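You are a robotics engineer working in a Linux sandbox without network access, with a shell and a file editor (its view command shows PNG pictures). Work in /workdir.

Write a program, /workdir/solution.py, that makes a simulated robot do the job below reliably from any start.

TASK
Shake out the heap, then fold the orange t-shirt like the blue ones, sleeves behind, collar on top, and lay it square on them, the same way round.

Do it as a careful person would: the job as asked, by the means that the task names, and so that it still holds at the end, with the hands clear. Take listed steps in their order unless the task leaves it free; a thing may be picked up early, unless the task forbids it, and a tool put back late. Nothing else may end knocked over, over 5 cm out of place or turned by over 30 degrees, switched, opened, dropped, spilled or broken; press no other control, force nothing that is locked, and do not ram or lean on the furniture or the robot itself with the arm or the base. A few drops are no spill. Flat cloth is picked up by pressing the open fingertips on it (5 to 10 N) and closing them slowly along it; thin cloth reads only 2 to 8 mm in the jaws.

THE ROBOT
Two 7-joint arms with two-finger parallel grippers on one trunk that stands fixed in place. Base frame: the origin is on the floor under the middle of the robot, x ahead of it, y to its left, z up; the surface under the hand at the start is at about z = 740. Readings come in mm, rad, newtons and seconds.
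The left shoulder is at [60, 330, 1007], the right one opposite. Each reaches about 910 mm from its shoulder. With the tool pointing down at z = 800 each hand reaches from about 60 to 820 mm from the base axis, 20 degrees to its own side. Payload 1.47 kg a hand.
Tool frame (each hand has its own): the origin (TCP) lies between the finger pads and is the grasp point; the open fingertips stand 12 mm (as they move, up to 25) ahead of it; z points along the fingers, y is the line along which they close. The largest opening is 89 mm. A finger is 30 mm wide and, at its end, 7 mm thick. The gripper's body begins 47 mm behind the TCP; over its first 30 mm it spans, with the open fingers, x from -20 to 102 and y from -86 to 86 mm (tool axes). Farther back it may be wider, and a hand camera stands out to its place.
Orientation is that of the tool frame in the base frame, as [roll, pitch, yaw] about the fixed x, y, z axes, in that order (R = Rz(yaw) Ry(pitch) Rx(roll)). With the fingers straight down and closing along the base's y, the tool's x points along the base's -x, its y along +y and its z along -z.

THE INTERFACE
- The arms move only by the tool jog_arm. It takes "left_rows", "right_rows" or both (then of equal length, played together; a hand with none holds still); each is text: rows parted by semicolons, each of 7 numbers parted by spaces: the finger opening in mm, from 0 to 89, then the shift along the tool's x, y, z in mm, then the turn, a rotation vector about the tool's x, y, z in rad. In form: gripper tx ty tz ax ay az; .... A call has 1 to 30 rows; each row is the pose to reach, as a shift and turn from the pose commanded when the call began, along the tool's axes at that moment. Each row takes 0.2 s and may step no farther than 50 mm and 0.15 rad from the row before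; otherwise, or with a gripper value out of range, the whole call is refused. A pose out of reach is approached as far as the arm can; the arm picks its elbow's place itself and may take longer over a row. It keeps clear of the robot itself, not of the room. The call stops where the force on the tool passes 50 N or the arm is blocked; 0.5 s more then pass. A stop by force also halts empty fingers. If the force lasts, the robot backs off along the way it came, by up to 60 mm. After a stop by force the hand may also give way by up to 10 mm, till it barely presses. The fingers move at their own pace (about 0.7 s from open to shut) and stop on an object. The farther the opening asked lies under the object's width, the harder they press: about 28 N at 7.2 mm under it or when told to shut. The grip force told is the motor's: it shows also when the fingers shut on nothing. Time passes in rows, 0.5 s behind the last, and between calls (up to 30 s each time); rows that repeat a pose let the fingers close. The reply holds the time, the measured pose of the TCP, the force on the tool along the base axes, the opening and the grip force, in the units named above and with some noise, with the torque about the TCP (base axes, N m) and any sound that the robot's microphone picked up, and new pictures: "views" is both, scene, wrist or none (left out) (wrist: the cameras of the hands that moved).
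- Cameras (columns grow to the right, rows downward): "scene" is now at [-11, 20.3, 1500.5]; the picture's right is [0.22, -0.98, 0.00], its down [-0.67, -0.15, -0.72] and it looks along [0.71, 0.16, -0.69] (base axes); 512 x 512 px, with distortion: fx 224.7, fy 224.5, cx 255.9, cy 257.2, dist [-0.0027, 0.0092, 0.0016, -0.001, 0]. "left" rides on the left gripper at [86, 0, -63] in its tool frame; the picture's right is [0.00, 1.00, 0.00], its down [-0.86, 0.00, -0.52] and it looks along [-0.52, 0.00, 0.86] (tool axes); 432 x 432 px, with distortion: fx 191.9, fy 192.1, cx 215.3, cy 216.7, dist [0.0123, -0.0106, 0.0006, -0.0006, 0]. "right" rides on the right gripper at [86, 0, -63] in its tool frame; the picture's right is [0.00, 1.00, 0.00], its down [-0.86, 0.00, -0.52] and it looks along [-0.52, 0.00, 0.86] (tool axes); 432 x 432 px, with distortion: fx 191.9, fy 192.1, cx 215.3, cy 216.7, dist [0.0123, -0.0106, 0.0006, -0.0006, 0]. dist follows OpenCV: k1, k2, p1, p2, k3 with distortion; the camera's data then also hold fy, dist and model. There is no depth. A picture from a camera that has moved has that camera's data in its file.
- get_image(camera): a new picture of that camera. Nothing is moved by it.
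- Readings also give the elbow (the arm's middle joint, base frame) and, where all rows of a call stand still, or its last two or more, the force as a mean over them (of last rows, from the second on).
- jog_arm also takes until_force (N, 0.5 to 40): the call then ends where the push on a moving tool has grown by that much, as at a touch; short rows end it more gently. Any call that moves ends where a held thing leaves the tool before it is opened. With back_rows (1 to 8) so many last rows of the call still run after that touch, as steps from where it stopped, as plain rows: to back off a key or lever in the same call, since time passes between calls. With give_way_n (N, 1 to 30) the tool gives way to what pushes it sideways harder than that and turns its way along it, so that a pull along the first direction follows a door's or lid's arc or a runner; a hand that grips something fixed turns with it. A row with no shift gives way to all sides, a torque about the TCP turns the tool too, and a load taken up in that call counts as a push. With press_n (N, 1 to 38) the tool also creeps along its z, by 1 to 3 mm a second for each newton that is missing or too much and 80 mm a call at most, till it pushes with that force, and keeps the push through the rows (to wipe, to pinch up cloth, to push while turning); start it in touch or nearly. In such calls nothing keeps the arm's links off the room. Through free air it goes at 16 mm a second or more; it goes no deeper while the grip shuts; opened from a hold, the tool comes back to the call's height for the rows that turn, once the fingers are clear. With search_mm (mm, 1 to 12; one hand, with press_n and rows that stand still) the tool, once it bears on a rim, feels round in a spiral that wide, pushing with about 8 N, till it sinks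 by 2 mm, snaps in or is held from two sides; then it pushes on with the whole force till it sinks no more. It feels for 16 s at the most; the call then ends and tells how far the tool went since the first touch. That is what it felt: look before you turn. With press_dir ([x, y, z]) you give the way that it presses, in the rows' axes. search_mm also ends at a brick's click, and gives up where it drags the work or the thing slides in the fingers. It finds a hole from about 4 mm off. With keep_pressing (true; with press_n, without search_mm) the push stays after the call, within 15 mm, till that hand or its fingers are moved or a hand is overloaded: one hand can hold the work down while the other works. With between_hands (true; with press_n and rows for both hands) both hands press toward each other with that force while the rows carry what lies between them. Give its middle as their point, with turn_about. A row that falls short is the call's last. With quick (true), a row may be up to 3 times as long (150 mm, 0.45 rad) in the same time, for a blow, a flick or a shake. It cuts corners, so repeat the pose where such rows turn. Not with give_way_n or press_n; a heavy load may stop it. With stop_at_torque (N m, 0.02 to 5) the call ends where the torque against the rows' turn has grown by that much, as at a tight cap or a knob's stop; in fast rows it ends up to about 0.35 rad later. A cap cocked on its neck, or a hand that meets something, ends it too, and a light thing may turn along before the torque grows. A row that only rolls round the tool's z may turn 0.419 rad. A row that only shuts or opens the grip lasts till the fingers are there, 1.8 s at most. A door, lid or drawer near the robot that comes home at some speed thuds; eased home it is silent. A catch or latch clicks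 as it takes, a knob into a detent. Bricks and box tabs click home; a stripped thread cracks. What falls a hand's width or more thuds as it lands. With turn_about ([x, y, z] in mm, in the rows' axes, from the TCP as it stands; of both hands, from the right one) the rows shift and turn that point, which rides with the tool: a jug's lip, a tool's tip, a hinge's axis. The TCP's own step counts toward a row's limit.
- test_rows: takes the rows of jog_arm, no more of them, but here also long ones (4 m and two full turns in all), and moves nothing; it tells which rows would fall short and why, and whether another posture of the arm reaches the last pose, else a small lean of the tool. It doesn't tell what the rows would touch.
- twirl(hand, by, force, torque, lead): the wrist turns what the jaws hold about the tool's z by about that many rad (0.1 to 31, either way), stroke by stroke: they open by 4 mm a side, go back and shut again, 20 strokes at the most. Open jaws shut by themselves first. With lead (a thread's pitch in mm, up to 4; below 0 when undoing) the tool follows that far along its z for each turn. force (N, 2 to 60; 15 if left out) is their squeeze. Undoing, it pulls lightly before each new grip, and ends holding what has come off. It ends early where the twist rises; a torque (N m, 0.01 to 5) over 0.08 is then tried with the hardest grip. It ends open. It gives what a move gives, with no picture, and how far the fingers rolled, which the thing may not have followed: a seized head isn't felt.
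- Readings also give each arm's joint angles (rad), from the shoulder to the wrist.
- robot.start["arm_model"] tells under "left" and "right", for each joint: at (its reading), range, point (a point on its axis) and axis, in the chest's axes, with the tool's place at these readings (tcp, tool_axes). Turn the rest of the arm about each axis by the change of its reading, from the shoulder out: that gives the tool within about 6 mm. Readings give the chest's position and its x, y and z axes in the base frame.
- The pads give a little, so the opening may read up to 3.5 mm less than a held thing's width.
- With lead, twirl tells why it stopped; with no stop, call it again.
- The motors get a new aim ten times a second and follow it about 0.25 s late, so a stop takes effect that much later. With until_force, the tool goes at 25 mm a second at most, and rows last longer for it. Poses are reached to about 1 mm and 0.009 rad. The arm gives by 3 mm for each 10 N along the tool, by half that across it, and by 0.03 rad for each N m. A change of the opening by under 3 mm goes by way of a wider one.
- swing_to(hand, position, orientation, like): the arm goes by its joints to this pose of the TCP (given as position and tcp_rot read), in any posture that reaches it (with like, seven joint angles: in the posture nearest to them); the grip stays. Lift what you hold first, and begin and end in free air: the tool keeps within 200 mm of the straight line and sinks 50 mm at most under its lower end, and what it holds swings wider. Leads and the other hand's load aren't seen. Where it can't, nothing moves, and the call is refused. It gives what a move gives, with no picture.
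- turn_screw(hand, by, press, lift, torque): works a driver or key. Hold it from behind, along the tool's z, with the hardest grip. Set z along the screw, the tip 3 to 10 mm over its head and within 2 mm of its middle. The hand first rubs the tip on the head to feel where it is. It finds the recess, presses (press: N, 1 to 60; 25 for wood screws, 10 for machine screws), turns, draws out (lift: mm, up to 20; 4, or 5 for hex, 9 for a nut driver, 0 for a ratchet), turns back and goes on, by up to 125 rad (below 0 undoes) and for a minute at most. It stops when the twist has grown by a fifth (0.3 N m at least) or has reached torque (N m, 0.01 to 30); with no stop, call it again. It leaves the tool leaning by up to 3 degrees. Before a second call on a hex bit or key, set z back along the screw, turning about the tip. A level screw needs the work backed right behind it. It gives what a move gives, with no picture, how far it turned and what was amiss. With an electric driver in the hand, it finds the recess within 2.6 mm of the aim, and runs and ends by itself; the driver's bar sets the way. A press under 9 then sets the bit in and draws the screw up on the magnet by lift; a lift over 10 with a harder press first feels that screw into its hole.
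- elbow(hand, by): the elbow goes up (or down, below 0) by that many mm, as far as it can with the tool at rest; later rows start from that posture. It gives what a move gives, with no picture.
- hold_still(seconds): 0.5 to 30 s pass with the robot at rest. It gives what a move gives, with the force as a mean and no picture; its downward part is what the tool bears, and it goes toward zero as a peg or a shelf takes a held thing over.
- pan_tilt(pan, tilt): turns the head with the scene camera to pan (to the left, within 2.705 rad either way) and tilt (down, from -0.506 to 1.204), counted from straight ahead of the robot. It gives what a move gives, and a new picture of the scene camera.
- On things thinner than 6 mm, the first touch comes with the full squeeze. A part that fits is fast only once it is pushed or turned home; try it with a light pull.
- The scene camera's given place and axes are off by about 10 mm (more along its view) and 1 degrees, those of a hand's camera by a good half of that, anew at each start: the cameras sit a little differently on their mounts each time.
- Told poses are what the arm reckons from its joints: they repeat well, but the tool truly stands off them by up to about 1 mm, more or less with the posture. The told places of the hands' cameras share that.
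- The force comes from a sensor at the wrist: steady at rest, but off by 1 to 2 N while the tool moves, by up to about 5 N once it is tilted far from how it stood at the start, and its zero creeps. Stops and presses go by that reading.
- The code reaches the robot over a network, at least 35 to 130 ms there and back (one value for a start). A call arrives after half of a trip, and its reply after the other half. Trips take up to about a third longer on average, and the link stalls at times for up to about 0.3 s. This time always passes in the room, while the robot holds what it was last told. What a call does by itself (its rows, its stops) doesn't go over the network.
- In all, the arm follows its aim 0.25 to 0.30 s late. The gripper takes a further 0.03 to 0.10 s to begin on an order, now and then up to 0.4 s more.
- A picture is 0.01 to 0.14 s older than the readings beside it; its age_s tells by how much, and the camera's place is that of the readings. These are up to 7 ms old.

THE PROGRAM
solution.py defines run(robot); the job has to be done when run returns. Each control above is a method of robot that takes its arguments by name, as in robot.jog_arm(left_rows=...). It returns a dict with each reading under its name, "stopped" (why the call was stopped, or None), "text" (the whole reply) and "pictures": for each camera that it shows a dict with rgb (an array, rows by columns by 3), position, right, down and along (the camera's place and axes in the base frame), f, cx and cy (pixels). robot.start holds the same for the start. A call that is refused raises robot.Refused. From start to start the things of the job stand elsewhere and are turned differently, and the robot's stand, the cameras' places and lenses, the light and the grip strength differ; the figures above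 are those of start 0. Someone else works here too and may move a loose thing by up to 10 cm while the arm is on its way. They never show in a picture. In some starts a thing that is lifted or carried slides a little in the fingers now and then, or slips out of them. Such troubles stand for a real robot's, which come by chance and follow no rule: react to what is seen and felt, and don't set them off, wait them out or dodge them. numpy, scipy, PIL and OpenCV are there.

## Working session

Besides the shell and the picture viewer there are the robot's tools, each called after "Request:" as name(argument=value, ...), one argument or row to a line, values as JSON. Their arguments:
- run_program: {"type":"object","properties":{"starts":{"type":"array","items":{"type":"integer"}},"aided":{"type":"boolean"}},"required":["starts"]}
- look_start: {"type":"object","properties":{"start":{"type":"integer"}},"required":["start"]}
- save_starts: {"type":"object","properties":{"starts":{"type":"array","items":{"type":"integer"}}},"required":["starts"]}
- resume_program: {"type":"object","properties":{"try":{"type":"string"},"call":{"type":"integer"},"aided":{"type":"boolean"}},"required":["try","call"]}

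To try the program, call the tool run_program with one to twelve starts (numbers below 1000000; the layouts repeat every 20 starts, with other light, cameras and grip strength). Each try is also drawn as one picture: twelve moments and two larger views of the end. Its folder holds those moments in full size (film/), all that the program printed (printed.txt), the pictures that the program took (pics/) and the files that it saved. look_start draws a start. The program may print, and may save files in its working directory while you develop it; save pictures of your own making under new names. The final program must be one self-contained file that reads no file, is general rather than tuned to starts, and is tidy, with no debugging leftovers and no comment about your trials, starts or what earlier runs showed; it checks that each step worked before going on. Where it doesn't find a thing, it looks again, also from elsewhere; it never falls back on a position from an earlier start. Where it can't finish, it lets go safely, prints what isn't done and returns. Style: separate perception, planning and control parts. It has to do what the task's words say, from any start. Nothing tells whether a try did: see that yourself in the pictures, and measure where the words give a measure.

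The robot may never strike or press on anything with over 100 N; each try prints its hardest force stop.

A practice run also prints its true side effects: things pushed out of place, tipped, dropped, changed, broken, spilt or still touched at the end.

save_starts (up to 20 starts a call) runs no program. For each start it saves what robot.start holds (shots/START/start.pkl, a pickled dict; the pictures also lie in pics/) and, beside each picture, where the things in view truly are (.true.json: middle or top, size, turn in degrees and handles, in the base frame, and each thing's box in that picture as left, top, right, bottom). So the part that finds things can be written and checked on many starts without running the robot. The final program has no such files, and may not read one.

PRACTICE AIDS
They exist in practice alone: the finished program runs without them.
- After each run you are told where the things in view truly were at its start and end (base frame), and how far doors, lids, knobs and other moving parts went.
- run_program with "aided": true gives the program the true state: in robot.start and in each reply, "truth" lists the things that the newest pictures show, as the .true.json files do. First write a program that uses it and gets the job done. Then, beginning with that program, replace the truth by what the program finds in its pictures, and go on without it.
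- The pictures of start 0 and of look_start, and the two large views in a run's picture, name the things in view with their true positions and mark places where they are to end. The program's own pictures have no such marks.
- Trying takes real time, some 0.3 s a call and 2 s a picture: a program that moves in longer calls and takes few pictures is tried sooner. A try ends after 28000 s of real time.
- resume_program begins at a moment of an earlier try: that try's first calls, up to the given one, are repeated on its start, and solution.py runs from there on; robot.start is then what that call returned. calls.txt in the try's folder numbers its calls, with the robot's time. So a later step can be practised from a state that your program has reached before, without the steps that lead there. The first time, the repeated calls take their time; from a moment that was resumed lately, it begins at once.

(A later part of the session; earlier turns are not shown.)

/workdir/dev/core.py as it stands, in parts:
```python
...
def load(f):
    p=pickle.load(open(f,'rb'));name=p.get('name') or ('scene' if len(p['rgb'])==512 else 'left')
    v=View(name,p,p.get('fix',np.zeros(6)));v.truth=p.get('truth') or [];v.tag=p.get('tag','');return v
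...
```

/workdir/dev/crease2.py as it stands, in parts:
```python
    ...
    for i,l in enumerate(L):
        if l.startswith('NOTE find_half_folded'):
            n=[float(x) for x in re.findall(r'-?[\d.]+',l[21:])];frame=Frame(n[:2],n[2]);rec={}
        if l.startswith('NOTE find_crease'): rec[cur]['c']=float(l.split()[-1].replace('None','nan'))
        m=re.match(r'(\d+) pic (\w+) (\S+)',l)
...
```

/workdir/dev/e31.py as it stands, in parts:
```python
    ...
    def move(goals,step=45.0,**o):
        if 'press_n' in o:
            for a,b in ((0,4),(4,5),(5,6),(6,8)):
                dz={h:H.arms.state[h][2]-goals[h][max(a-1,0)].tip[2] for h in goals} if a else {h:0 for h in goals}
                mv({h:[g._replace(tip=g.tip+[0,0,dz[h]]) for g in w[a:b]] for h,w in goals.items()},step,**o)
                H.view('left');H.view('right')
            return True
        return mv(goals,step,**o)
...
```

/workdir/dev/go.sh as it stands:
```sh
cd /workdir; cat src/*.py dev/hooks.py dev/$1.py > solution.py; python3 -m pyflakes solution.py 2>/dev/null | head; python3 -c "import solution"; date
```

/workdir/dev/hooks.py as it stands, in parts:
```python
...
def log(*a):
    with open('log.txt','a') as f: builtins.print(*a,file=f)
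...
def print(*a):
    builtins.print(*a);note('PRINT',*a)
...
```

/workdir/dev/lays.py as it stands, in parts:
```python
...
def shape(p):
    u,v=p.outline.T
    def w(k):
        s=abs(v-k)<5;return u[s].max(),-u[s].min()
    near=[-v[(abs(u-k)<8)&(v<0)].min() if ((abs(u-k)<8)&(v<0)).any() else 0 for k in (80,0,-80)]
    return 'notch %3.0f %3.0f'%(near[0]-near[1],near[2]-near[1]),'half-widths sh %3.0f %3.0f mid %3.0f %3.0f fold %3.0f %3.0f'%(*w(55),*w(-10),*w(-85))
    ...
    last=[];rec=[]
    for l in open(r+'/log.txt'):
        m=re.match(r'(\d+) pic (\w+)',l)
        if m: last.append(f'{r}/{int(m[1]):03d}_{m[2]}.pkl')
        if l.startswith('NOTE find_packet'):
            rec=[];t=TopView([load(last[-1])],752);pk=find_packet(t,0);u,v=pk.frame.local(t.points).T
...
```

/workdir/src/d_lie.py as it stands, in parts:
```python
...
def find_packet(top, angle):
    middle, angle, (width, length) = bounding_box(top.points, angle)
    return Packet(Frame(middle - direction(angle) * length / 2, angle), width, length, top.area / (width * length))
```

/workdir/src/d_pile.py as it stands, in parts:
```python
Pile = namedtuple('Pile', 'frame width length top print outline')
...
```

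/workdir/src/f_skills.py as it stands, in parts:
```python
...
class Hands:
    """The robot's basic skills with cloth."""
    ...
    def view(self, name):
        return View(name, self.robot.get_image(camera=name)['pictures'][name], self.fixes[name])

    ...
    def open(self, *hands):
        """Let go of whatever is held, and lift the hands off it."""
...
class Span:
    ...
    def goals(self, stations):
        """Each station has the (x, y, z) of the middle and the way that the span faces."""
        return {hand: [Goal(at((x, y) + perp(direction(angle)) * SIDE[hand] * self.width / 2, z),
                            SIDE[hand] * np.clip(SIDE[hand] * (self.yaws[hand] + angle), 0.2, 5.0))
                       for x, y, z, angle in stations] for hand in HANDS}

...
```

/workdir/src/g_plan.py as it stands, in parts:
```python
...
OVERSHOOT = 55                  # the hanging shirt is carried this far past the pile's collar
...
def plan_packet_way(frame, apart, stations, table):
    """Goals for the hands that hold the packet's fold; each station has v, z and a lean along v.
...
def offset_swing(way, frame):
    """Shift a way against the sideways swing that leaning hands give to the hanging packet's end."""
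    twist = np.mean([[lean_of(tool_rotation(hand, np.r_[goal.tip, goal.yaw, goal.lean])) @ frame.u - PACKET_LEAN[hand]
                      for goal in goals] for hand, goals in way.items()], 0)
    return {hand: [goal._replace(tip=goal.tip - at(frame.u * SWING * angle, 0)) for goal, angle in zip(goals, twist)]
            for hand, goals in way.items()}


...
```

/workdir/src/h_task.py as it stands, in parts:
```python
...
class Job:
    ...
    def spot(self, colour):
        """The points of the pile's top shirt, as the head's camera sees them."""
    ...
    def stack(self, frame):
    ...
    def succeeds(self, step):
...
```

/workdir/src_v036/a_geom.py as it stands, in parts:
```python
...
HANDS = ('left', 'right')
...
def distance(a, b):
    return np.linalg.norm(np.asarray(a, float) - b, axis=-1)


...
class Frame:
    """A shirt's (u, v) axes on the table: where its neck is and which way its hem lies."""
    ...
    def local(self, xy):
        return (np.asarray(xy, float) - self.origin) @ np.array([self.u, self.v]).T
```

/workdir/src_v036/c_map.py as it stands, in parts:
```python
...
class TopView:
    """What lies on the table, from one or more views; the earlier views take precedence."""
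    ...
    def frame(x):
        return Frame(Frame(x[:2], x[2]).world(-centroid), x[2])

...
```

View /workdir/pics/a.png

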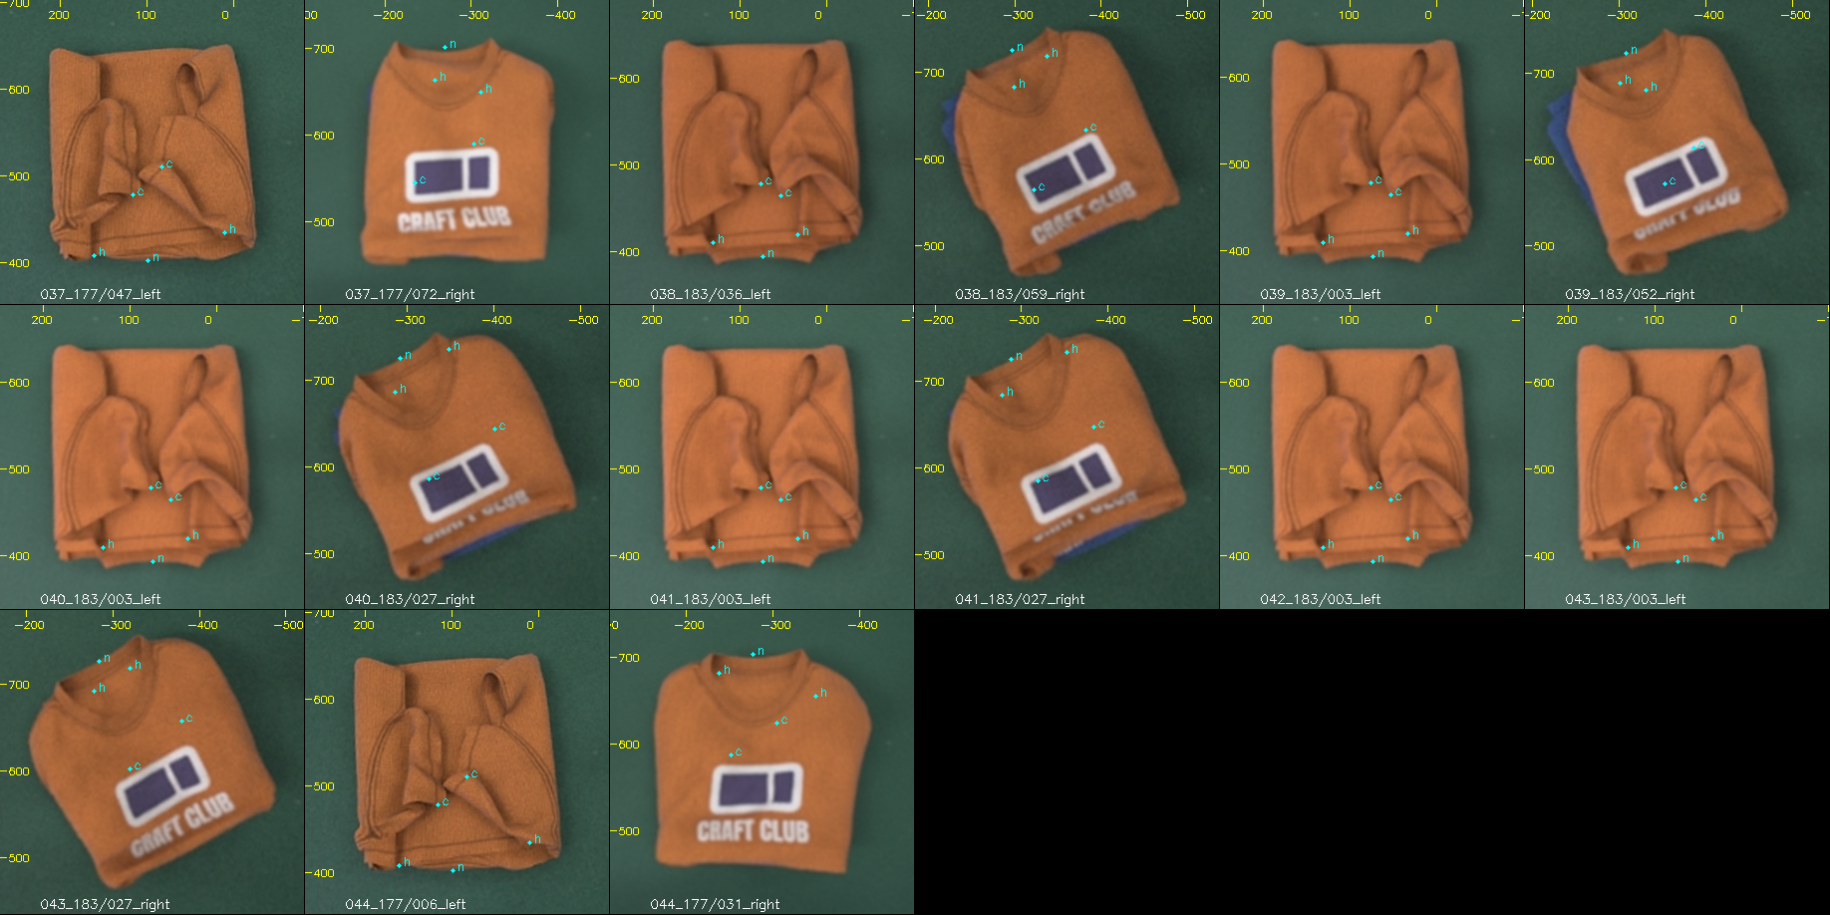

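```bash
cd /workdir/dev; cat > taper.py <<'E'
from core import *
import re
for r in sys.argv[1:]:
    last=[];cr=[]
    for l in open(r+'/log.txt'):
        m=re.match(r'(\d+) pic (\w+)',l)
        if m: last.append(f'{r}/{int(m[1]):03d}_{m[2]}.pkl')
        if l.startswith('NOTE find_crease'): cr.append(l.split()[-1][:5])
        if l.startswith('NOTE find_half'): hl=l.split()[-1];cr=[]
        if l.startswith('NOTE find_packet'):
            t=TopView([load(last[-1])],752);pk=find_packet(t,0);u,v=pk.frame.local(t.points).T;L=pk.length
            e=[v[abs(u-k)<8].max() for k in (75,0,-75)]
            w=[np.ptp(u[abs(v-k)<6]) for k in (L-195,L-120,L-20)]
            print(last[-1][8:-9].replace('start',''),'w %3.0f L %3.0f half %s fill %.3f prot %2.0f %2.0f'%(pk.width,L,hl,pk.fill,e[0]-e[1],e[2]-e[1]),'widths %3.0f %3.0f %3.0f'%tuple(w),'flare %3.0f'%(w[0]-w[2]),cr)
E
python3 taper.py ../runs/036_* ../runs/045_*
```

```text
036_172/186 w 234 L 255 half 255.46 fill 0.921 prot -4 -2 widths 225 227 226 flare  -2 ['107.4', 'None']
036_173/178 w 252 L 256 half 251.256 fill 0.879 prot -2  4 widths 228 230 238 flare -10 ['107.1', '108.8']
036_174/136 w 249 L 254 half 246.126 fill 0.920 prot -2 -3 widths 244 240 232 flare  12 ['113.9', '118.9']
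036_174/308 w 241 L 261 half 249.429 fill 0.922 prot -2 -3 widths 234 236 228 flare   6 ['115.7', 'None']
036_175/200 w 238 L 250 half 248.203 fill 0.944 prot -4 -2 widths 230 232 234 flare  -4 ['109.3', '129.6']
036_176/138 w 258 L 253 half 247.955 fill 0.921 prot -4  4 widths 250 256 242 flare   8 ['115.8', '114.4']
036_177/138 w 264 L 246 half 248.06 fill 0.937 prot -4 -1 widths 262 256 248 flare  14 ['119.1', '116.7']
036_178/157 w 221 L 258 half 254.768 fill 0.943 prot  2 -3 widths 215 216 207 flare   8 ['107.6', 'None']
036_179/245 w 231 L 252 half 244.275 fill 0.950 prot  3 -1 widths 226 228 224 flare   2 ['109.6', '108.2']
036_180/180 w 258 L 261 half 259.462 fill 0.921 prot -1 -3 widths 256 256 248 flare   8 ['117.7', '118.1']
036_180/291 w 270 L 246 half 246.0 fill 0.928 prot  0 -0 widths 268 258 244 flare  24 ['117.6', '112.3']
036_181/190 w 258 L 251 half 247.986 fill 0.924 prot -4 -0 widths 254 254 242 flare  12 ['116.9', 'None']
036_182/174 w 254 L 250 half 250.53 fill 0.927 prot -1 -1 widths 252 248 236 flare  16 ['114.7', '114.5']
036_183/129 w 256 L 254 half 256.327 fill 0.923 prot -2 -0 widths 252 248 246 flare   6 ['116.6', '114.5']
036_183/304 w 247 L 257 half 255.406 fill 0.923 prot  2 -4 widths 246 242 230 flare  16 ['118.3', 'None']
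045_184/140 w 226 L 261 half 253.443 fill 0.919 prot  8 -2 widths 219 224 221 flare  -2 ['105.2', '109.5', '109.6']
045_185/127 w 228 L 261 half 251.47 fill 0.907 prot  9 -1 widths 217 223 224 flare  -7 ['106.2', '106.4', '108.1']
045_186/127 w 224 L 260 half 252.999 fill 0.923 prot  4  6 widths 212 220 220 flare  -8 ['106.7', '107.1', '110.4']
045_187/127 w 226 L 255 half 245.798 fill 0.926 prot  5  5 widths 218 222 224 flare  -6 ['107.8', '107.3', '105.4']
045_187/314 w 217 L 261 half 250.003 fill 0.910 prot 12  5 widths 208 212 210 flare  -2 ['110.0', '105.2', '112.8']
045_188/151 w 213 L 253 half 244.475 fill 0.925 prot -0  6 widths 201 206 211 flare -10 ['97.71', '104.7', 'None']
045_188/311 w 220 L 255 half 253.349 fill 0.937 prot -3  3 widths 212 216 214 flare  -2 ['108.6', '104.6', '99.45']
045_189/230 w 235 L 253 half 247.854 fill 0.914 prot  4 -3 widths 228 223 225 flare   4 ['109.7', '102.9', '112.9']
045_190/200 w 232 L 256 half 247.986 fill 0.900 prot  7  5 widths 212 222 228 flare -16 ['113.8', '109.0', '106.1']
045_191/137 w 255 L 254 half 246.154 fill 0.901 prot  0  2 widths 252 248 236 flare  16 ['112.5', '109.5', '112.1']
045_191/314 w 213 L 259 half 253.71 fill 0.924 prot  7  4 widths 210 209 209 flare   1 ['115.2', '103.7', '112.1']
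045_192/230 w 218 L 253 half 237.202 fill 0.918 prot  0  4 widths 210 212 214 flare  -4 ['99.26', '106.3', '99.65']
045_197/138 w 226 L 256 half 249.744 fill 0.914 prot  6  4 widths 216 220 222 flare  -6 ['111.6', '110.3', '110.1']
045_197/318 w 234 L 259 half 254.999 fill 0.901 prot  2 -2 widths 218 228 224 flare  -6 ['106.4', '105.4', '105.6']
045_199/183 w 232 L 252 half 246.004 fill 0.929 prot -1  8 widths 226 228 220 flare   6 ['110.0', '103.2', '119.4']
045_202/137 w 214 L 258 half 248.597 fill 0.929 prot  2  6 widths 210 210 206 flare   4 ['118.2', '94.03', '113.0']
045_202/282 w 228 L 259 half 253.756 fill 0.916 prot  2  6 widths 214 224 226 flare -12 ['108.9', '104.8', '107.3']
```

```bash
cd /workdir/dev; ls ../runs/042_start183/*.pkl; cat raw.py; cat hang.py; cat ../runs/042_start183/log.txt | sed 's/j\[[^]]*\]//g' | cut -c1-200
```

```text
../runs/042_start183/003_left.pkl
../runs/042_start183/006_left.pkl
../runs/042_start183/007_right.pkl
../runs/042_start183/010_left.pkl
../runs/042_start183/011_right.pkl
../runs/042_start183/013_left.pkl
../runs/042_start183/014_right.pkl
../runs/042_start183/016_left.pkl
../runs/042_start183/017_right.pkl
../runs/042_start183/019_left.pkl
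../runs/042_start183/020_right.pkl
../runs/042_start183/022_left.pkl
../runs/042_start183/023_right.pkl
../runs/042_start183/025_left.pkl
../runs/042_start183/026_right.pkl
import sys,pickle,cv2,numpy as np
# usage: raw.py out cols size crop(x0,y0,x1,y1|-) files
out,cols,size,crop=sys.argv[1],int(sys.argv[2]),int(sys.argv[3]),sys.argv[4]
ims=[]
for f in sys.argv[5:]:
    im=pickle.load(open(f,'rb'))['rgb'][...,::-1]
    if crop!='-':
        a=[int(v) for v in crop.split(',')];im=im[a[1]:a[3],a[0]:a[2]]
    s=size/im.shape[1];im=cv2.resize(im,None,fx=s,fy=s,interpolation=cv2.INTER_CUBIC if s>1 else cv2.INTER_AREA)
    cv2.putText(im,f.replace('runs/','')[:-4],(4,14),0,0.45,(0,255,255),1);ims.append(im)
H=max(i.shape[0] for i in ims);Wd=max(i.shape[1] for i in ims)
ims=[cv2.copyMakeBorder(i,0,H-i.shape[0],0,Wd-i.shape[1],0) for i in ims]
while len(ims)%cols: ims.append(np.zeros_like(ims[0]))
cv2.imwrite(out,np.vstack([np.hstack(ims[i:i+cols]) for i in range(0,len(ims),cols)]))
# hang.py run: scene pictures cropped round the shirt, and the last picture
from core import *
ims=[]
for r in sys.argv[1:]:
    fs=sorted(glob.glob(r+'/*.pkl'))
    for f in fs:
        v=load(f)
        if v.name=='scene' and 'spot' not in v.tag:
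            m=largest_blob(ndimage.binary_opening(is_orange(v.rgb),iterations=2));c=np.argwhere(m).mean(0).astype(int)
            im=cv2.resize(np.pad(v.rgb,((60,60),(60,60),(0,0)))[c[0]:c[0]+120,c[1]:c[1]+120],(310,310),interpolation=cv2.INTER_CUBIC)
            cv2.putText(im,f[8:-10].replace('start',''),(4,14),0,0.45,(255,255,0));ims.append(im)
    v=load(fs[-1]);t=TopView([v],795);m=(t.points.max(0)+t.points.min(0))/2;R=175
    c=Canvas(v,(m[0]-R,m[0]+R,m[1]-R,m[1]+R),1.13,795,'');c.truth(v);ims.append(c.im)
sheet(ims,6)
cal [ 295.9 1096.1 -694.6  502.4] {'left': array([-4.3,  2.6,  7.4, -2.3,  2.7,  6.1]), 'right': array([ -3.6,   1.7, -15.2,  -4.6,  -4.5, -10.4]), 'scene': array([-11. ,  -4. ,   3.6,   4.2,   0. ,  
2 [2s sim 204.6] look/look_at_folds/run l:[415, 77, 1009] w88.8 F[0.4, -0.8, 1.1] 
3 pic left look/look_at_folds/run [[410.0, 132.0, 762.0], [420.0, 34.0, 759.0], [465.0, 53.0, 760.0], [478.0, 76.0, 763.0]] [394.0, 74.0, 746.0] 0.29
NOTE find_packet [386.6  73.2] 0.03 228.902 259.106 0.921
4 [4s sim 206.2] park/run l:[400, 400, 1050] w40.0 F[-0.9, 0.0, 0.2] 
5 [5s sim 209.0] reach/pinch_once/pinch l:[638, 154, 815] w55.2 F[-0.4, 2.0, -0.7]  r:[641, 13, 812] w54.7 F[0.4, -1.0, 0.9] 
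6 pic left pinch_once/pinch/run [[410.0, 132.0, 762.0], [420.0, 34.0, 759.0], [465.0, 53.0, 760.0], [478.0, 76.0, 763.0]] [394.0, 74.0, 746.0] 0.29
7 pic right pinch_once/pinch/run [[410.0, 132.0, 762.0], [420.0, 34.0, 759.0], [465.0, 53.0, 760.0], [478.0, 76.0, 763.0]] [394.0, 74.0, 746.0] 0.29
8 [15s sim 211.4] pinch_once/pinch/run l:[633, 153, 758] w55.2 F[-0.5, 2.1, -0.7]  r:[635, 13, 755] w54.7 F[0.7, -1.0, 1.2] 
9 [23s sim 212.9] pinch_once/pinch/run l:[628, 150, 754] w40.5 F[3.8, 3.4, 6.9]  r:[628, 14, 751] w39.6 F[3.2, -0.8, 5.1] 
10 pic left pinch_once/pinch/run [[411.0, 133.0, 762.0], [420.0, 34.0, 759.0], [465.0, 53.0, 760.0], [478.0, 76.0, 763.0]] [395.0, 75.0, 746.0] 0.3
11 pic right pinch_once/pinch/run [[411.0, 133.0, 762.0], [420.0, 34.0, 759.0], [465.0, 53.0, 760.0], [478.0, 76.0, 763.0]] [395.0, 75.0, 746.0] 0.3
12 [31s sim 214.1] pinch_once/pinch/run l:[618, 151, 753] w26.7 F[3.6, 1.1, 6.2]  r:[620, 12, 750] w24.4 F[2.7, 0.0, 5.9] 
13 pic left pinch_once/pinch/run [[412.0, 134.0, 762.0], [421.0, 35.0, 759.0], [466.0, 53.0, 760.0], [479.0, 77.0, 763.0]] [396.0, 76.0, 746.0] 0.29
14 pic right pinch_once/pinch/run [[412.0, 134.0, 762.0], [421.0, 35.0, 759.0], [466.0, 53.0, 760.0], [479.0, 77.0, 763.0]] [396.0, 76.0, 746.0] 0.29
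15 [46s sim 215.8] pinch_once/pinch/run l:[610, 153, 753] w13.6 F[0.7, 1.6, 6.3]  r:[614, 11, 750] w14.0 F[2.4, -0.2, 5.7] 
16 pic left pinch_once/pinch/run [[411.0, 134.0, 763.0], [420.0, 35.0, 759.0], [466.0, 53.0, 760.0], [478.0, 77.0, 762.0]] [395.0, 75.0, 745.0] 0.28
17 pic right pinch_once/pinch/run [[411.0, 134.0, 763.0], [420.0, 35.0, 759.0], [466.0, 53.0, 760.0], [478.0, 77.0, 762.0]] [395.0, 75.0, 745.0] 0.28
18 [65s sim 217.1] pinch_once/pinch/run l:[605, 152, 754] w6.4 F[1.3, 1.6, 5.5]  r:[608, 11, 751] w4.3 F[2.2, 0.2, 5.9] 
19 pic left pinch_once/pinch/run [[407.0, 134.0, 762.0], [416.0, 36.0, 759.0], [461.0, 54.0, 760.0], [474.0, 78.0, 762.0]] [390.0, 76.0, 744.0] 0.28
20 pic right pinch_once/pinch/run [[407.0, 134.0, 762.0], [416.0, 36.0, 759.0], [461.0, 54.0, 760.0], [474.0, 78.0, 762.0]] [390.0, 76.0, 744.0] 0.28
21 [79s sim 218.6] reach/run l:[597, 162, 777] w6.0 F[-0.3, -2.6, -0.7]  r:[602, 4, 778] w4.1 F[0.3, 2.1, 0.3] 
22 pic left run [[403.0, 133.0, 762.0], [413.0, 35.0, 759.0], [459.0, 54.0, 760.0], [471.0, 78.0, 763.0]] [387.0, 75.0, 744.0] 0.27
23 pic right run [[403.0, 133.0, 762.0], [413.0, 35.0, 759.0], [459.0, 54.0, 760.0], [471.0, 78.0, 763.0]] [387.0, 76.0, 744.0] 0.27
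24 [95s sim 220.3] reach/run l:[517, 160, 886] w6.0 F[-0.4, -2.5, -0.6]  r:[521, 1, 887] w4.1 F[0.0, 1.5, -0.3] 
25 pic left run [[396.0, 135.0, 764.0], [410.0, 37.0, 759.0], [454.0, 56.0, 751.0], [460.0, 77.0, 761.0]] [386.0, 76.0, 742.0] 0.19
26 pic right run [[396.0, 135.0, 764.0], [410.0, 37.0, 759.0], [454.0, 56.0, 751.0], [460.0, 77.0, 760.0]] [386.0, 76.0, 742.0] 0.19
```

```bash
cd /workdir; python3 dev/raw.py pics/a.png 4 450 - runs/042_start183/0{10,13,16,19,22,25}_left.pkl runs/042_start183/0{11,14,17,20,23,26}_right.pkl
```

```text
(no output)
```

View /workdir/pics/a.png

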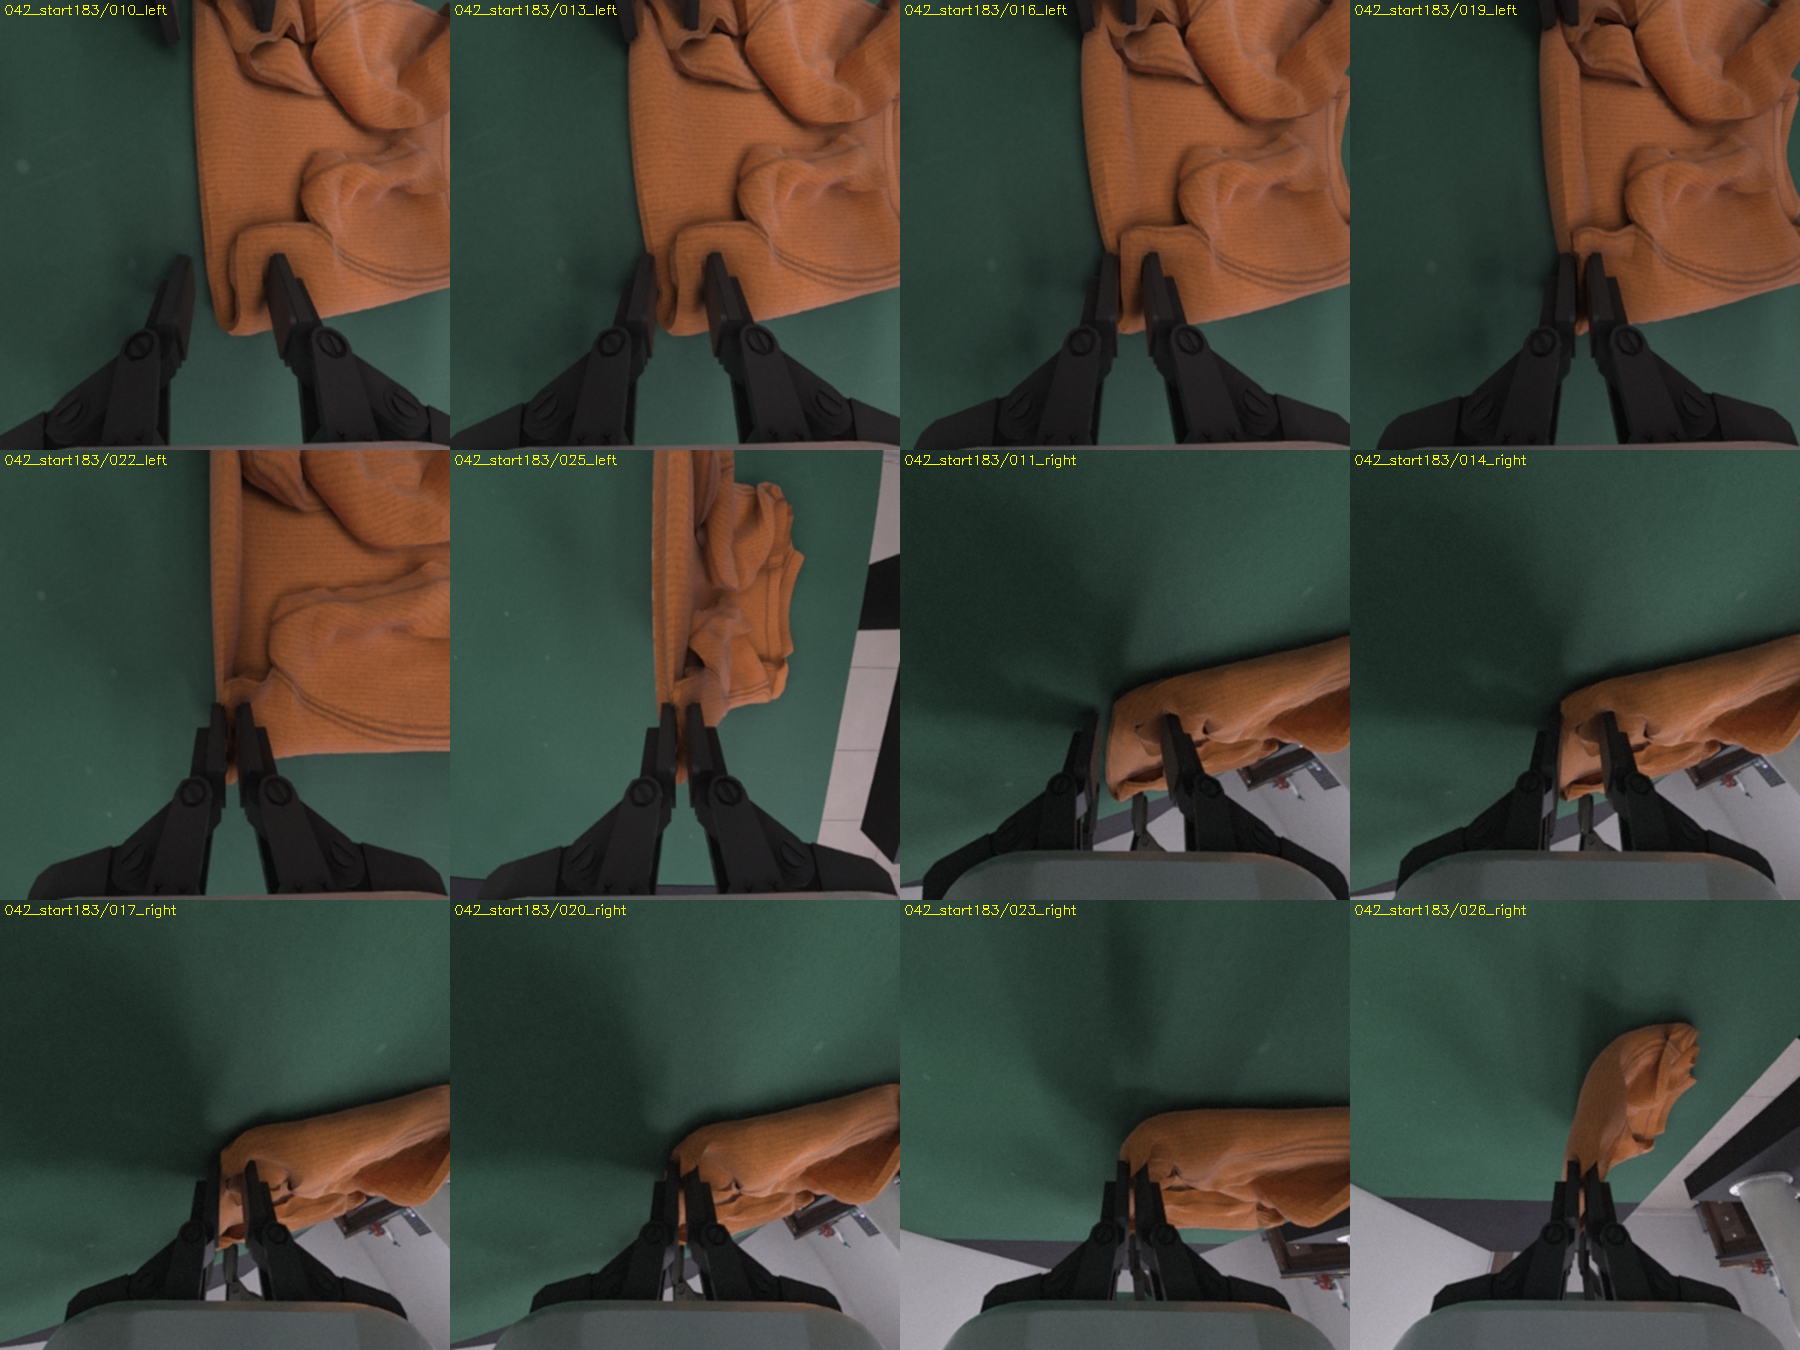

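```bash
cd /workdir; cat > dev/e34.py <<'E'
PILES={0:Pile(Frame((608.7,-345.2),0.468),215.7,238.3,776.2,np.array([3.8,-37.4]),None),
 1:Pile(Frame((572.7,-281.5),-0.038),214.5,238.3,775.9,np.array([6,-37.7]),None)}
_carry=Hands.carry
def carry(self,goals,step=45.0):
    n=max(map(len,goals.values()))
    for i in range(n):
        _carry(self,{h:w[i:i+1] for h,w in goals.items()},step)
        self.view('left')
Hands.carry=carry
_lg=Hands.let_go
def let_go(self,*a,**k):
    _lg(self,*a,**k);self.view('left')
Hands.let_go=let_go
def run(robot):
    job=Job(robot);c=job.spot(is_blue).mean(0)
    job.pile=min(PILES.values(),key=lambda p:distance(p.frame.origin,c))
    job.bring_pile_within_reach=lambda:None
    job.succeeds(lambda:job.stack(Frame((390,80),0.03)))
PACKET_GRIP=34
E
sh dev/go.sh e34
```

```text
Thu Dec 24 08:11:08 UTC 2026
```

Request:
resume_program(
  try="038_start183",
  call=132,
  aided=true,
)

```text
start 183: the program ran to its end; ended at 254 s after 48 calls; force stops 0; side effects: none; picture: runs/046_start183/film.png
truly, at the start (base frame, mm): orange club t-shirt middle [485.0, 95.0, 777.0], its own corners (two of the hem, then the upper outer ends) [[473.0, 163.0, 742.0], [503.0, 119.0, 742.0], [495.0, -14.0, 741.0], [422.0, 109.0, 745.0]], the middle of its top edge [478.0, 59.0, 797.0], 16% lying open; folded club t-shirt middle [610.0, -345.0, 771.0], turned -62.0 degrees; folded club t-shirt middle [615.0, -340.0, 750.0], turned -63.0 degrees
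truly, at the end (base frame, mm): orange club t-shirt middle [602.0, -352.0, 796.0], its own corners (two of the hem, then the upper outer ends) [[681.0, -279.0, 787.0], [719.0, -334.0, 783.0], [636.0, -370.0, 782.0], [588.0, -327.0, 785.0]], the middle of its top edge [718.0, -294.0, 790.0], 28% lying open; folded club t-shirt middle [610.0, -345.0, 771.0], turned -62.0 degrees; folded club t-shirt middle [615.0, -340.0, 750.0], turned -63.0 degrees
```

```bash
cd /workdir; cd dev; python3 lays.py ../runs/046_*; cd ..; ls runs/046_start183/*.pkl | xargs -n1 basename | tr '\n' ' '; python3 dev/raw.py pics/a.png 5 370 - $(ls runs/046_start183/*_left.pkl | tail -n +3) $(ls runs/046_start183/*_right.pkl | tail -n 1)
```

```text
046_183/045 pk 232 prot  0  4 notch  17   9 half-widths sh 105 110 mid 108 108 fold 106 108 fill 0.876 top 815 pu  10 5.6/4.1 5.2/3.6(0.4) 5.2/3.6(0.2)
003_scene.pkl 005_left.pkl 008_left.pkl 009_right.pkl 013_left.pkl 015_left.pkl 017_left.pkl 019_left.pkl 021_left.pkl 023_left.pkl 025_left.pkl 027_left.pkl 029_left.pkl 031_left.pkl 033_left.pkl 035_left.pkl 040_scene.pkl 042_right.pkl 045_right.pkl 048_right.pkl 
```

View /workdir/pics/a.png

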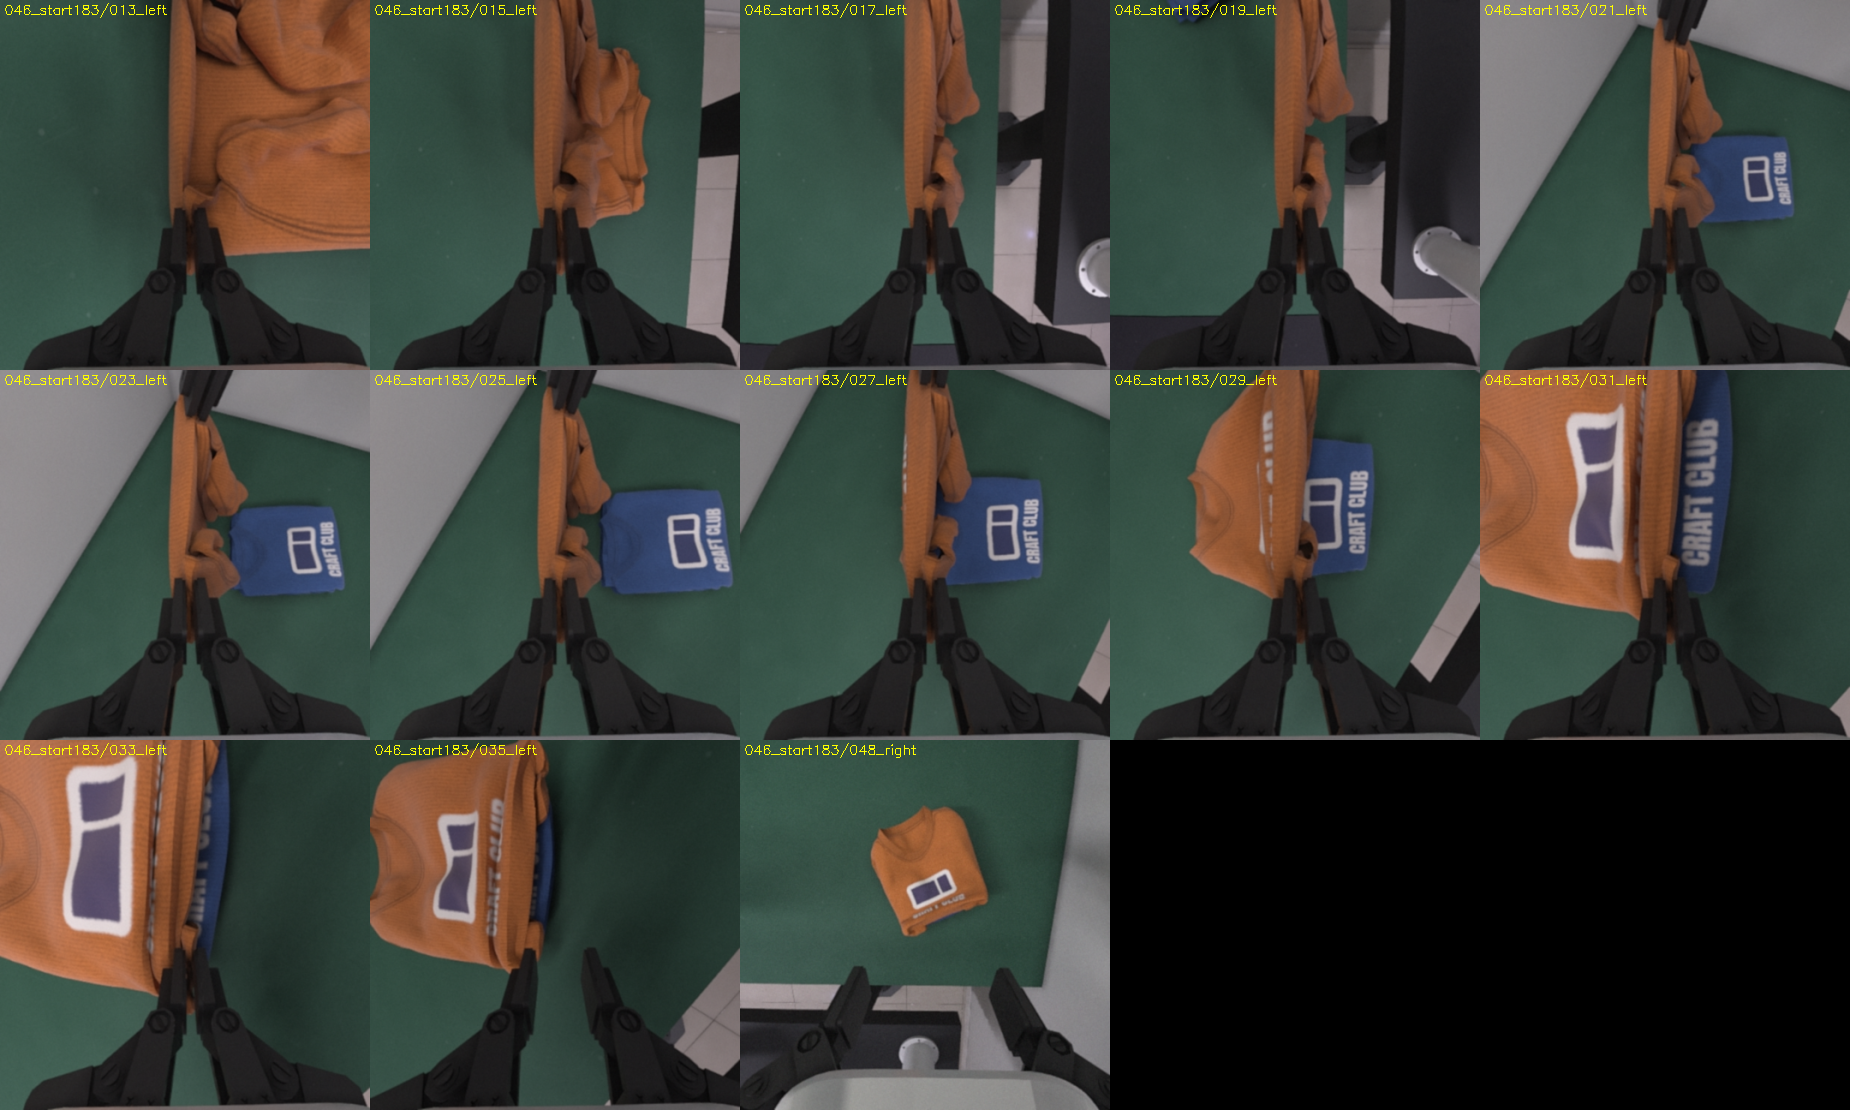

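```bash
cd /workdir; python3 dev/raw.py pics/a.png 3 600 90,0,310,330 runs/046_start183/0{29,31,33,35}_left.pkl; python3 dev/raw.py pics/b.png 2 600 130,50,330,260 runs/046_start183/0{45,48}_right.pkl; python3 - <<'E'
import cv2,numpy as np
a=cv2.imread('/workdir/pics/a.png');b=cv2.imread('/workdir/pics/b.png')
a[900:900+b.shape[0],600:1800]=b
cv2.imwrite('/workdir/pics/a.png',a)
E
```

```text
(no output)
```

View /workdir/pics/a.png

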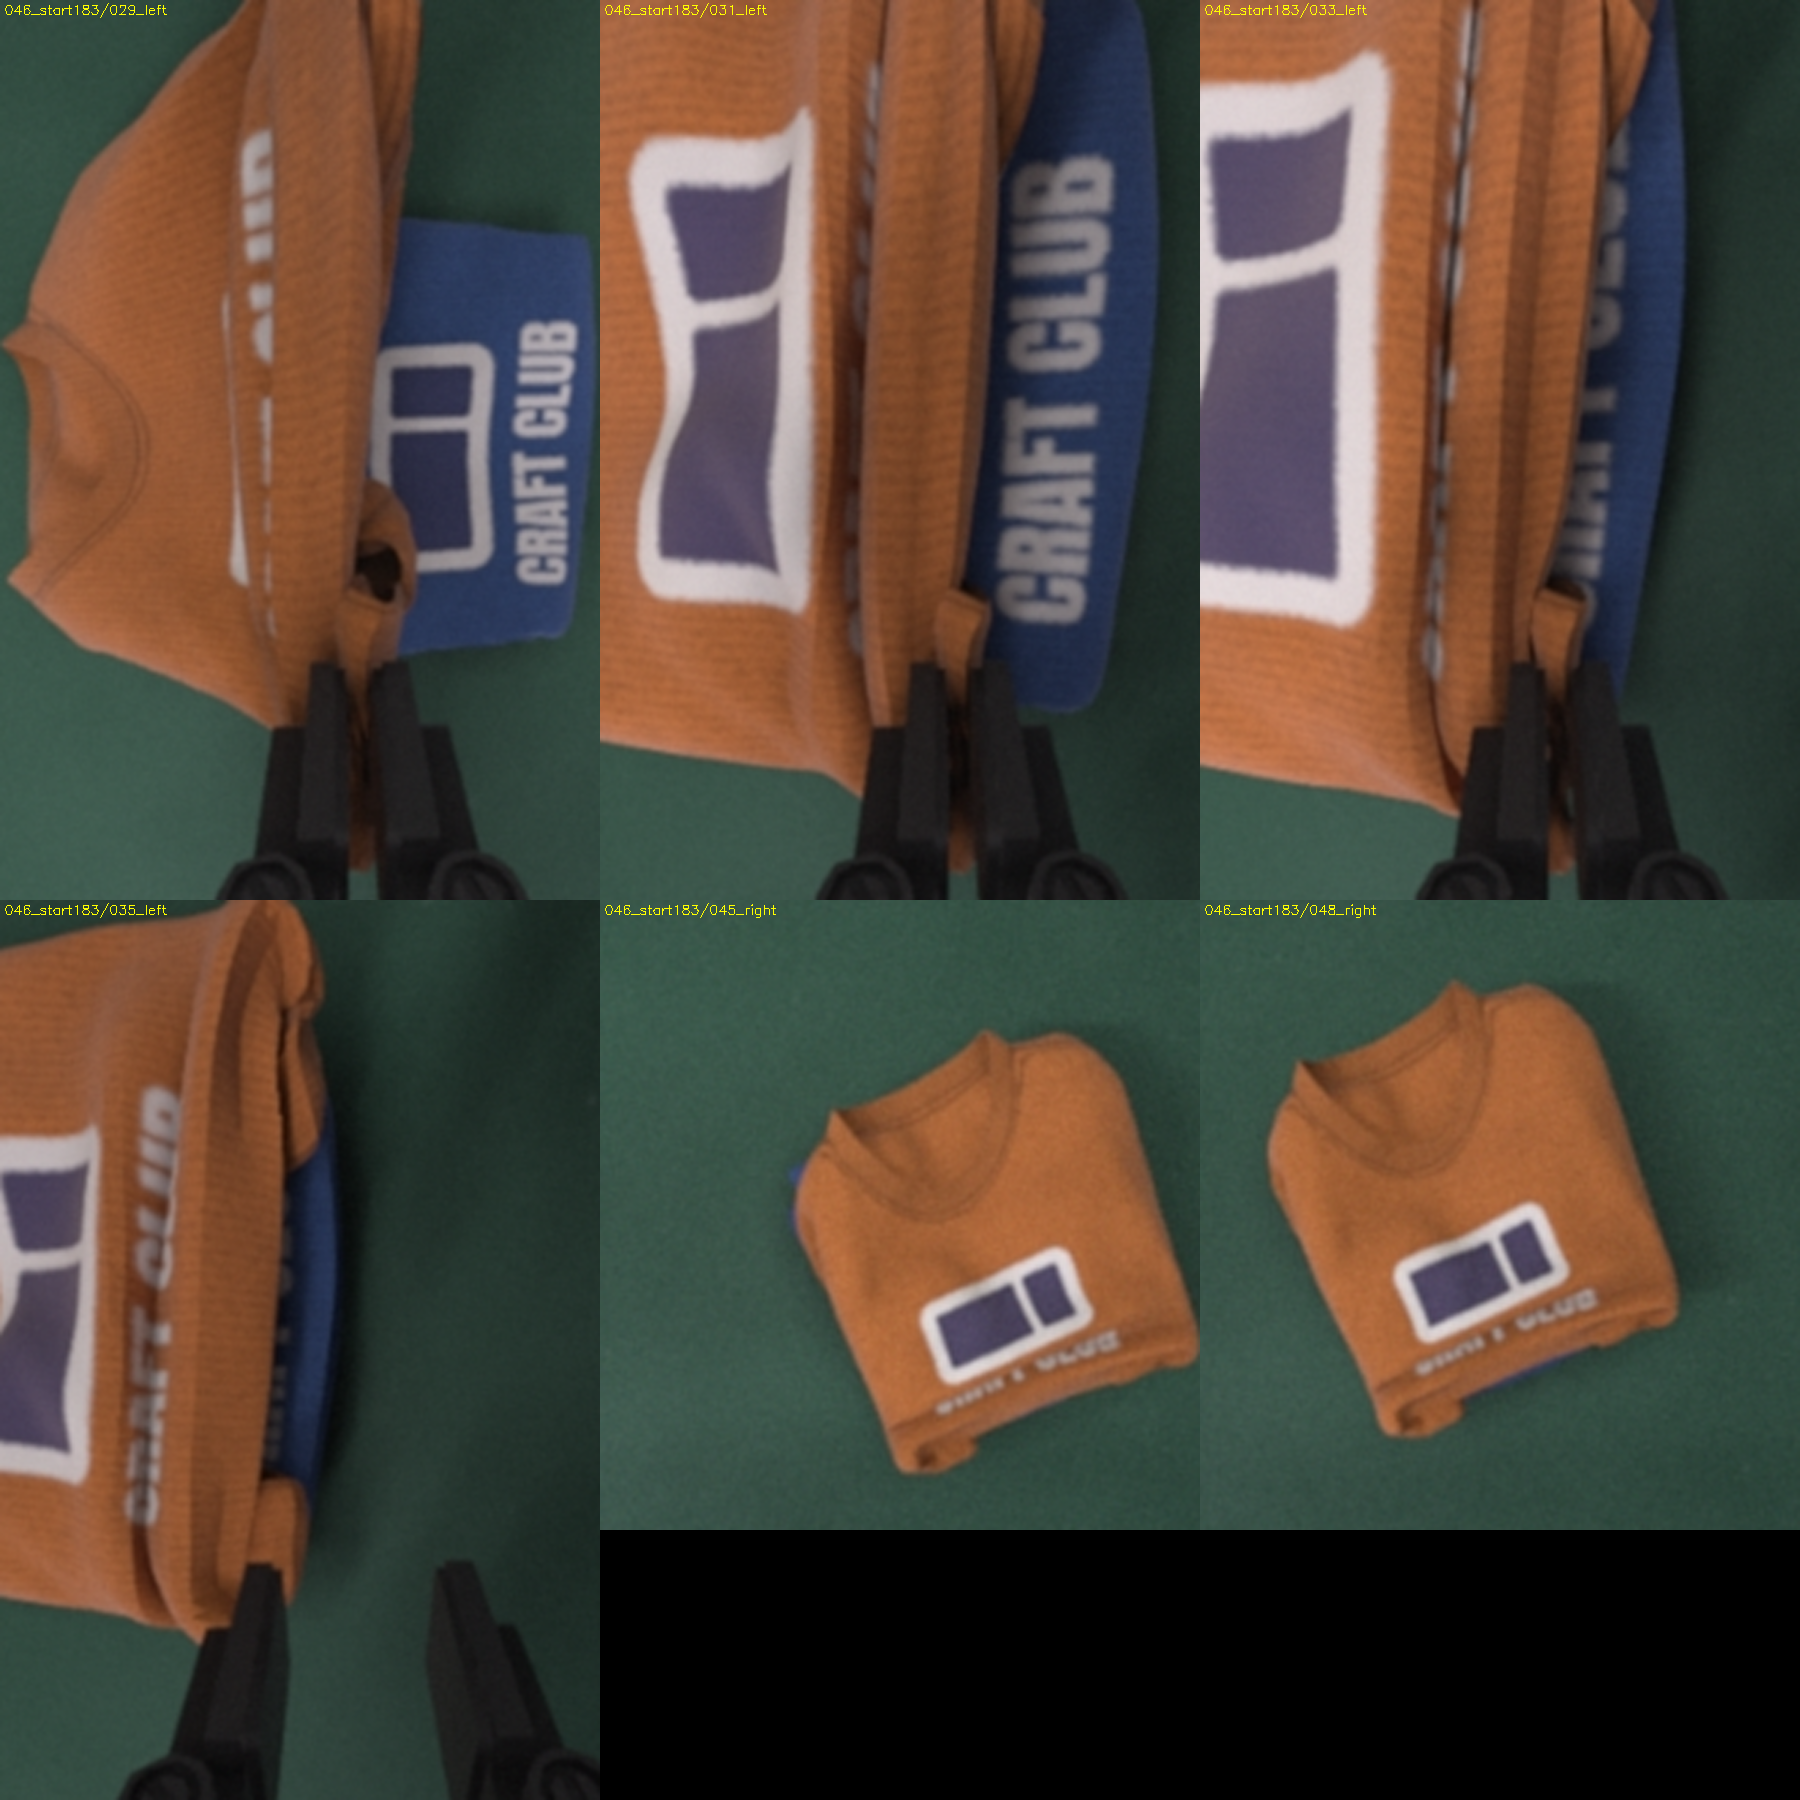

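```bash
cd /workdir; cat > dev/e35.py <<'E'
PILES={0:Pile(Frame((608.7,-345.2),0.468),215.7,238.3,776.2,np.array([3.8,-37.4]),None),
 1:Pile(Frame((572.7,-281.5),-0.038),214.5,238.3,775.9,np.array([6,-37.7]),None)}
def lay_on_pile(self, packet, apart):
    def way(*stations):
        stations = [(v, self.pile.top + up, lean) for v, up, lean in stations]
        return plan_packet_way(self.pile.frame, apart, stations, self.hands.table)
    half, hang = packet.length / 2, packet.length - 4
    self.on_pile = True
    hanging = way((half + 15, hang + 30, 0), (half + OVERSHOOT, hang + 25, 0),
                  (half + OVERSHOOT, hang - 30, 0), (half - 30, hang - 45, 0))
    self.hands.carry(offset_swing(hanging, self.pile.frame), step=30)
    self.hands.carry(way((half - 0.5 * hang, 0.58 * hang, 0), (PACKET_GRIP + 19 - half, 45, 0.2), (PACKET_GRIP - 6 - half, 24, 0.28)), step=25)
    self.hands.view('left')
    v0=PACKET_GRIP-6-half
    for st in (((v0-4,23,0.15),(v0-11,19,0)),((v0-25,18,0),),((v0-40,18,0),),((v0-60,18,0),(v0-70,60,0))):
        w=way(*st)
        self.arms.move({h:[g._replace(grip=22) for g in w[h]] for h in w},step=12)
        self.hands.view('left')
    self.hands.open(*HANDS)
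Job.lay_on_pile=lay_on_pile
def run(robot):
    job=Job(robot);c=job.spot(is_blue).mean(0)
    job.pile=min(PILES.values(),key=lambda p:distance(p.frame.origin,c))
    job.bring_pile_within_reach=lambda:None
    job.succeeds(lambda:job.stack(Frame((390,80),0.03)))
PACKET_GRIP=34
E
sh dev/go.sh e35
```

```text
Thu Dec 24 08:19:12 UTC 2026
```

Request:
resume_program(
  try="038_start183",
  call=132,
  aided=true,
)

```text
start 183: the program ran to its end; ended at 248 s after 32 calls; force stops 0; side effects: none; picture: runs/047_start183/film.png
truly, at the start (base frame, mm): orange club t-shirt middle [485.0, 95.0, 777.0], its own corners (two of the hem, then the upper outer ends) [[473.0, 163.0, 742.0], [503.0, 119.0, 742.0], [495.0, -14.0, 741.0], [422.0, 109.0, 745.0]], the middle of its top edge [478.0, 59.0, 797.0], 16% lying open; folded club t-shirt middle [610.0, -345.0, 771.0], turned -62.0 degrees; folded club t-shirt middle [615.0, -340.0, 750.0], turned -63.0 degrees
truly, at the end (base frame, mm): orange club t-shirt middle [594.0, -355.0, 795.0], its own corners (two of the hem, then the upper outer ends) [[668.0, -270.0, 784.0], [717.0, -335.0, 783.0], [649.0, -377.0, 783.0], [603.0, -354.0, 783.0]], the middle of its top edge [704.0, -286.0, 792.0], 29% lying open; folded club t-shirt middle [610.0, -345.0, 771.0], turned -62.0 degrees; folded club t-shirt middle [615.0, -340.0, 750.0], turned -64.0 degrees
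Setback: the shirt has something sticking out.
```

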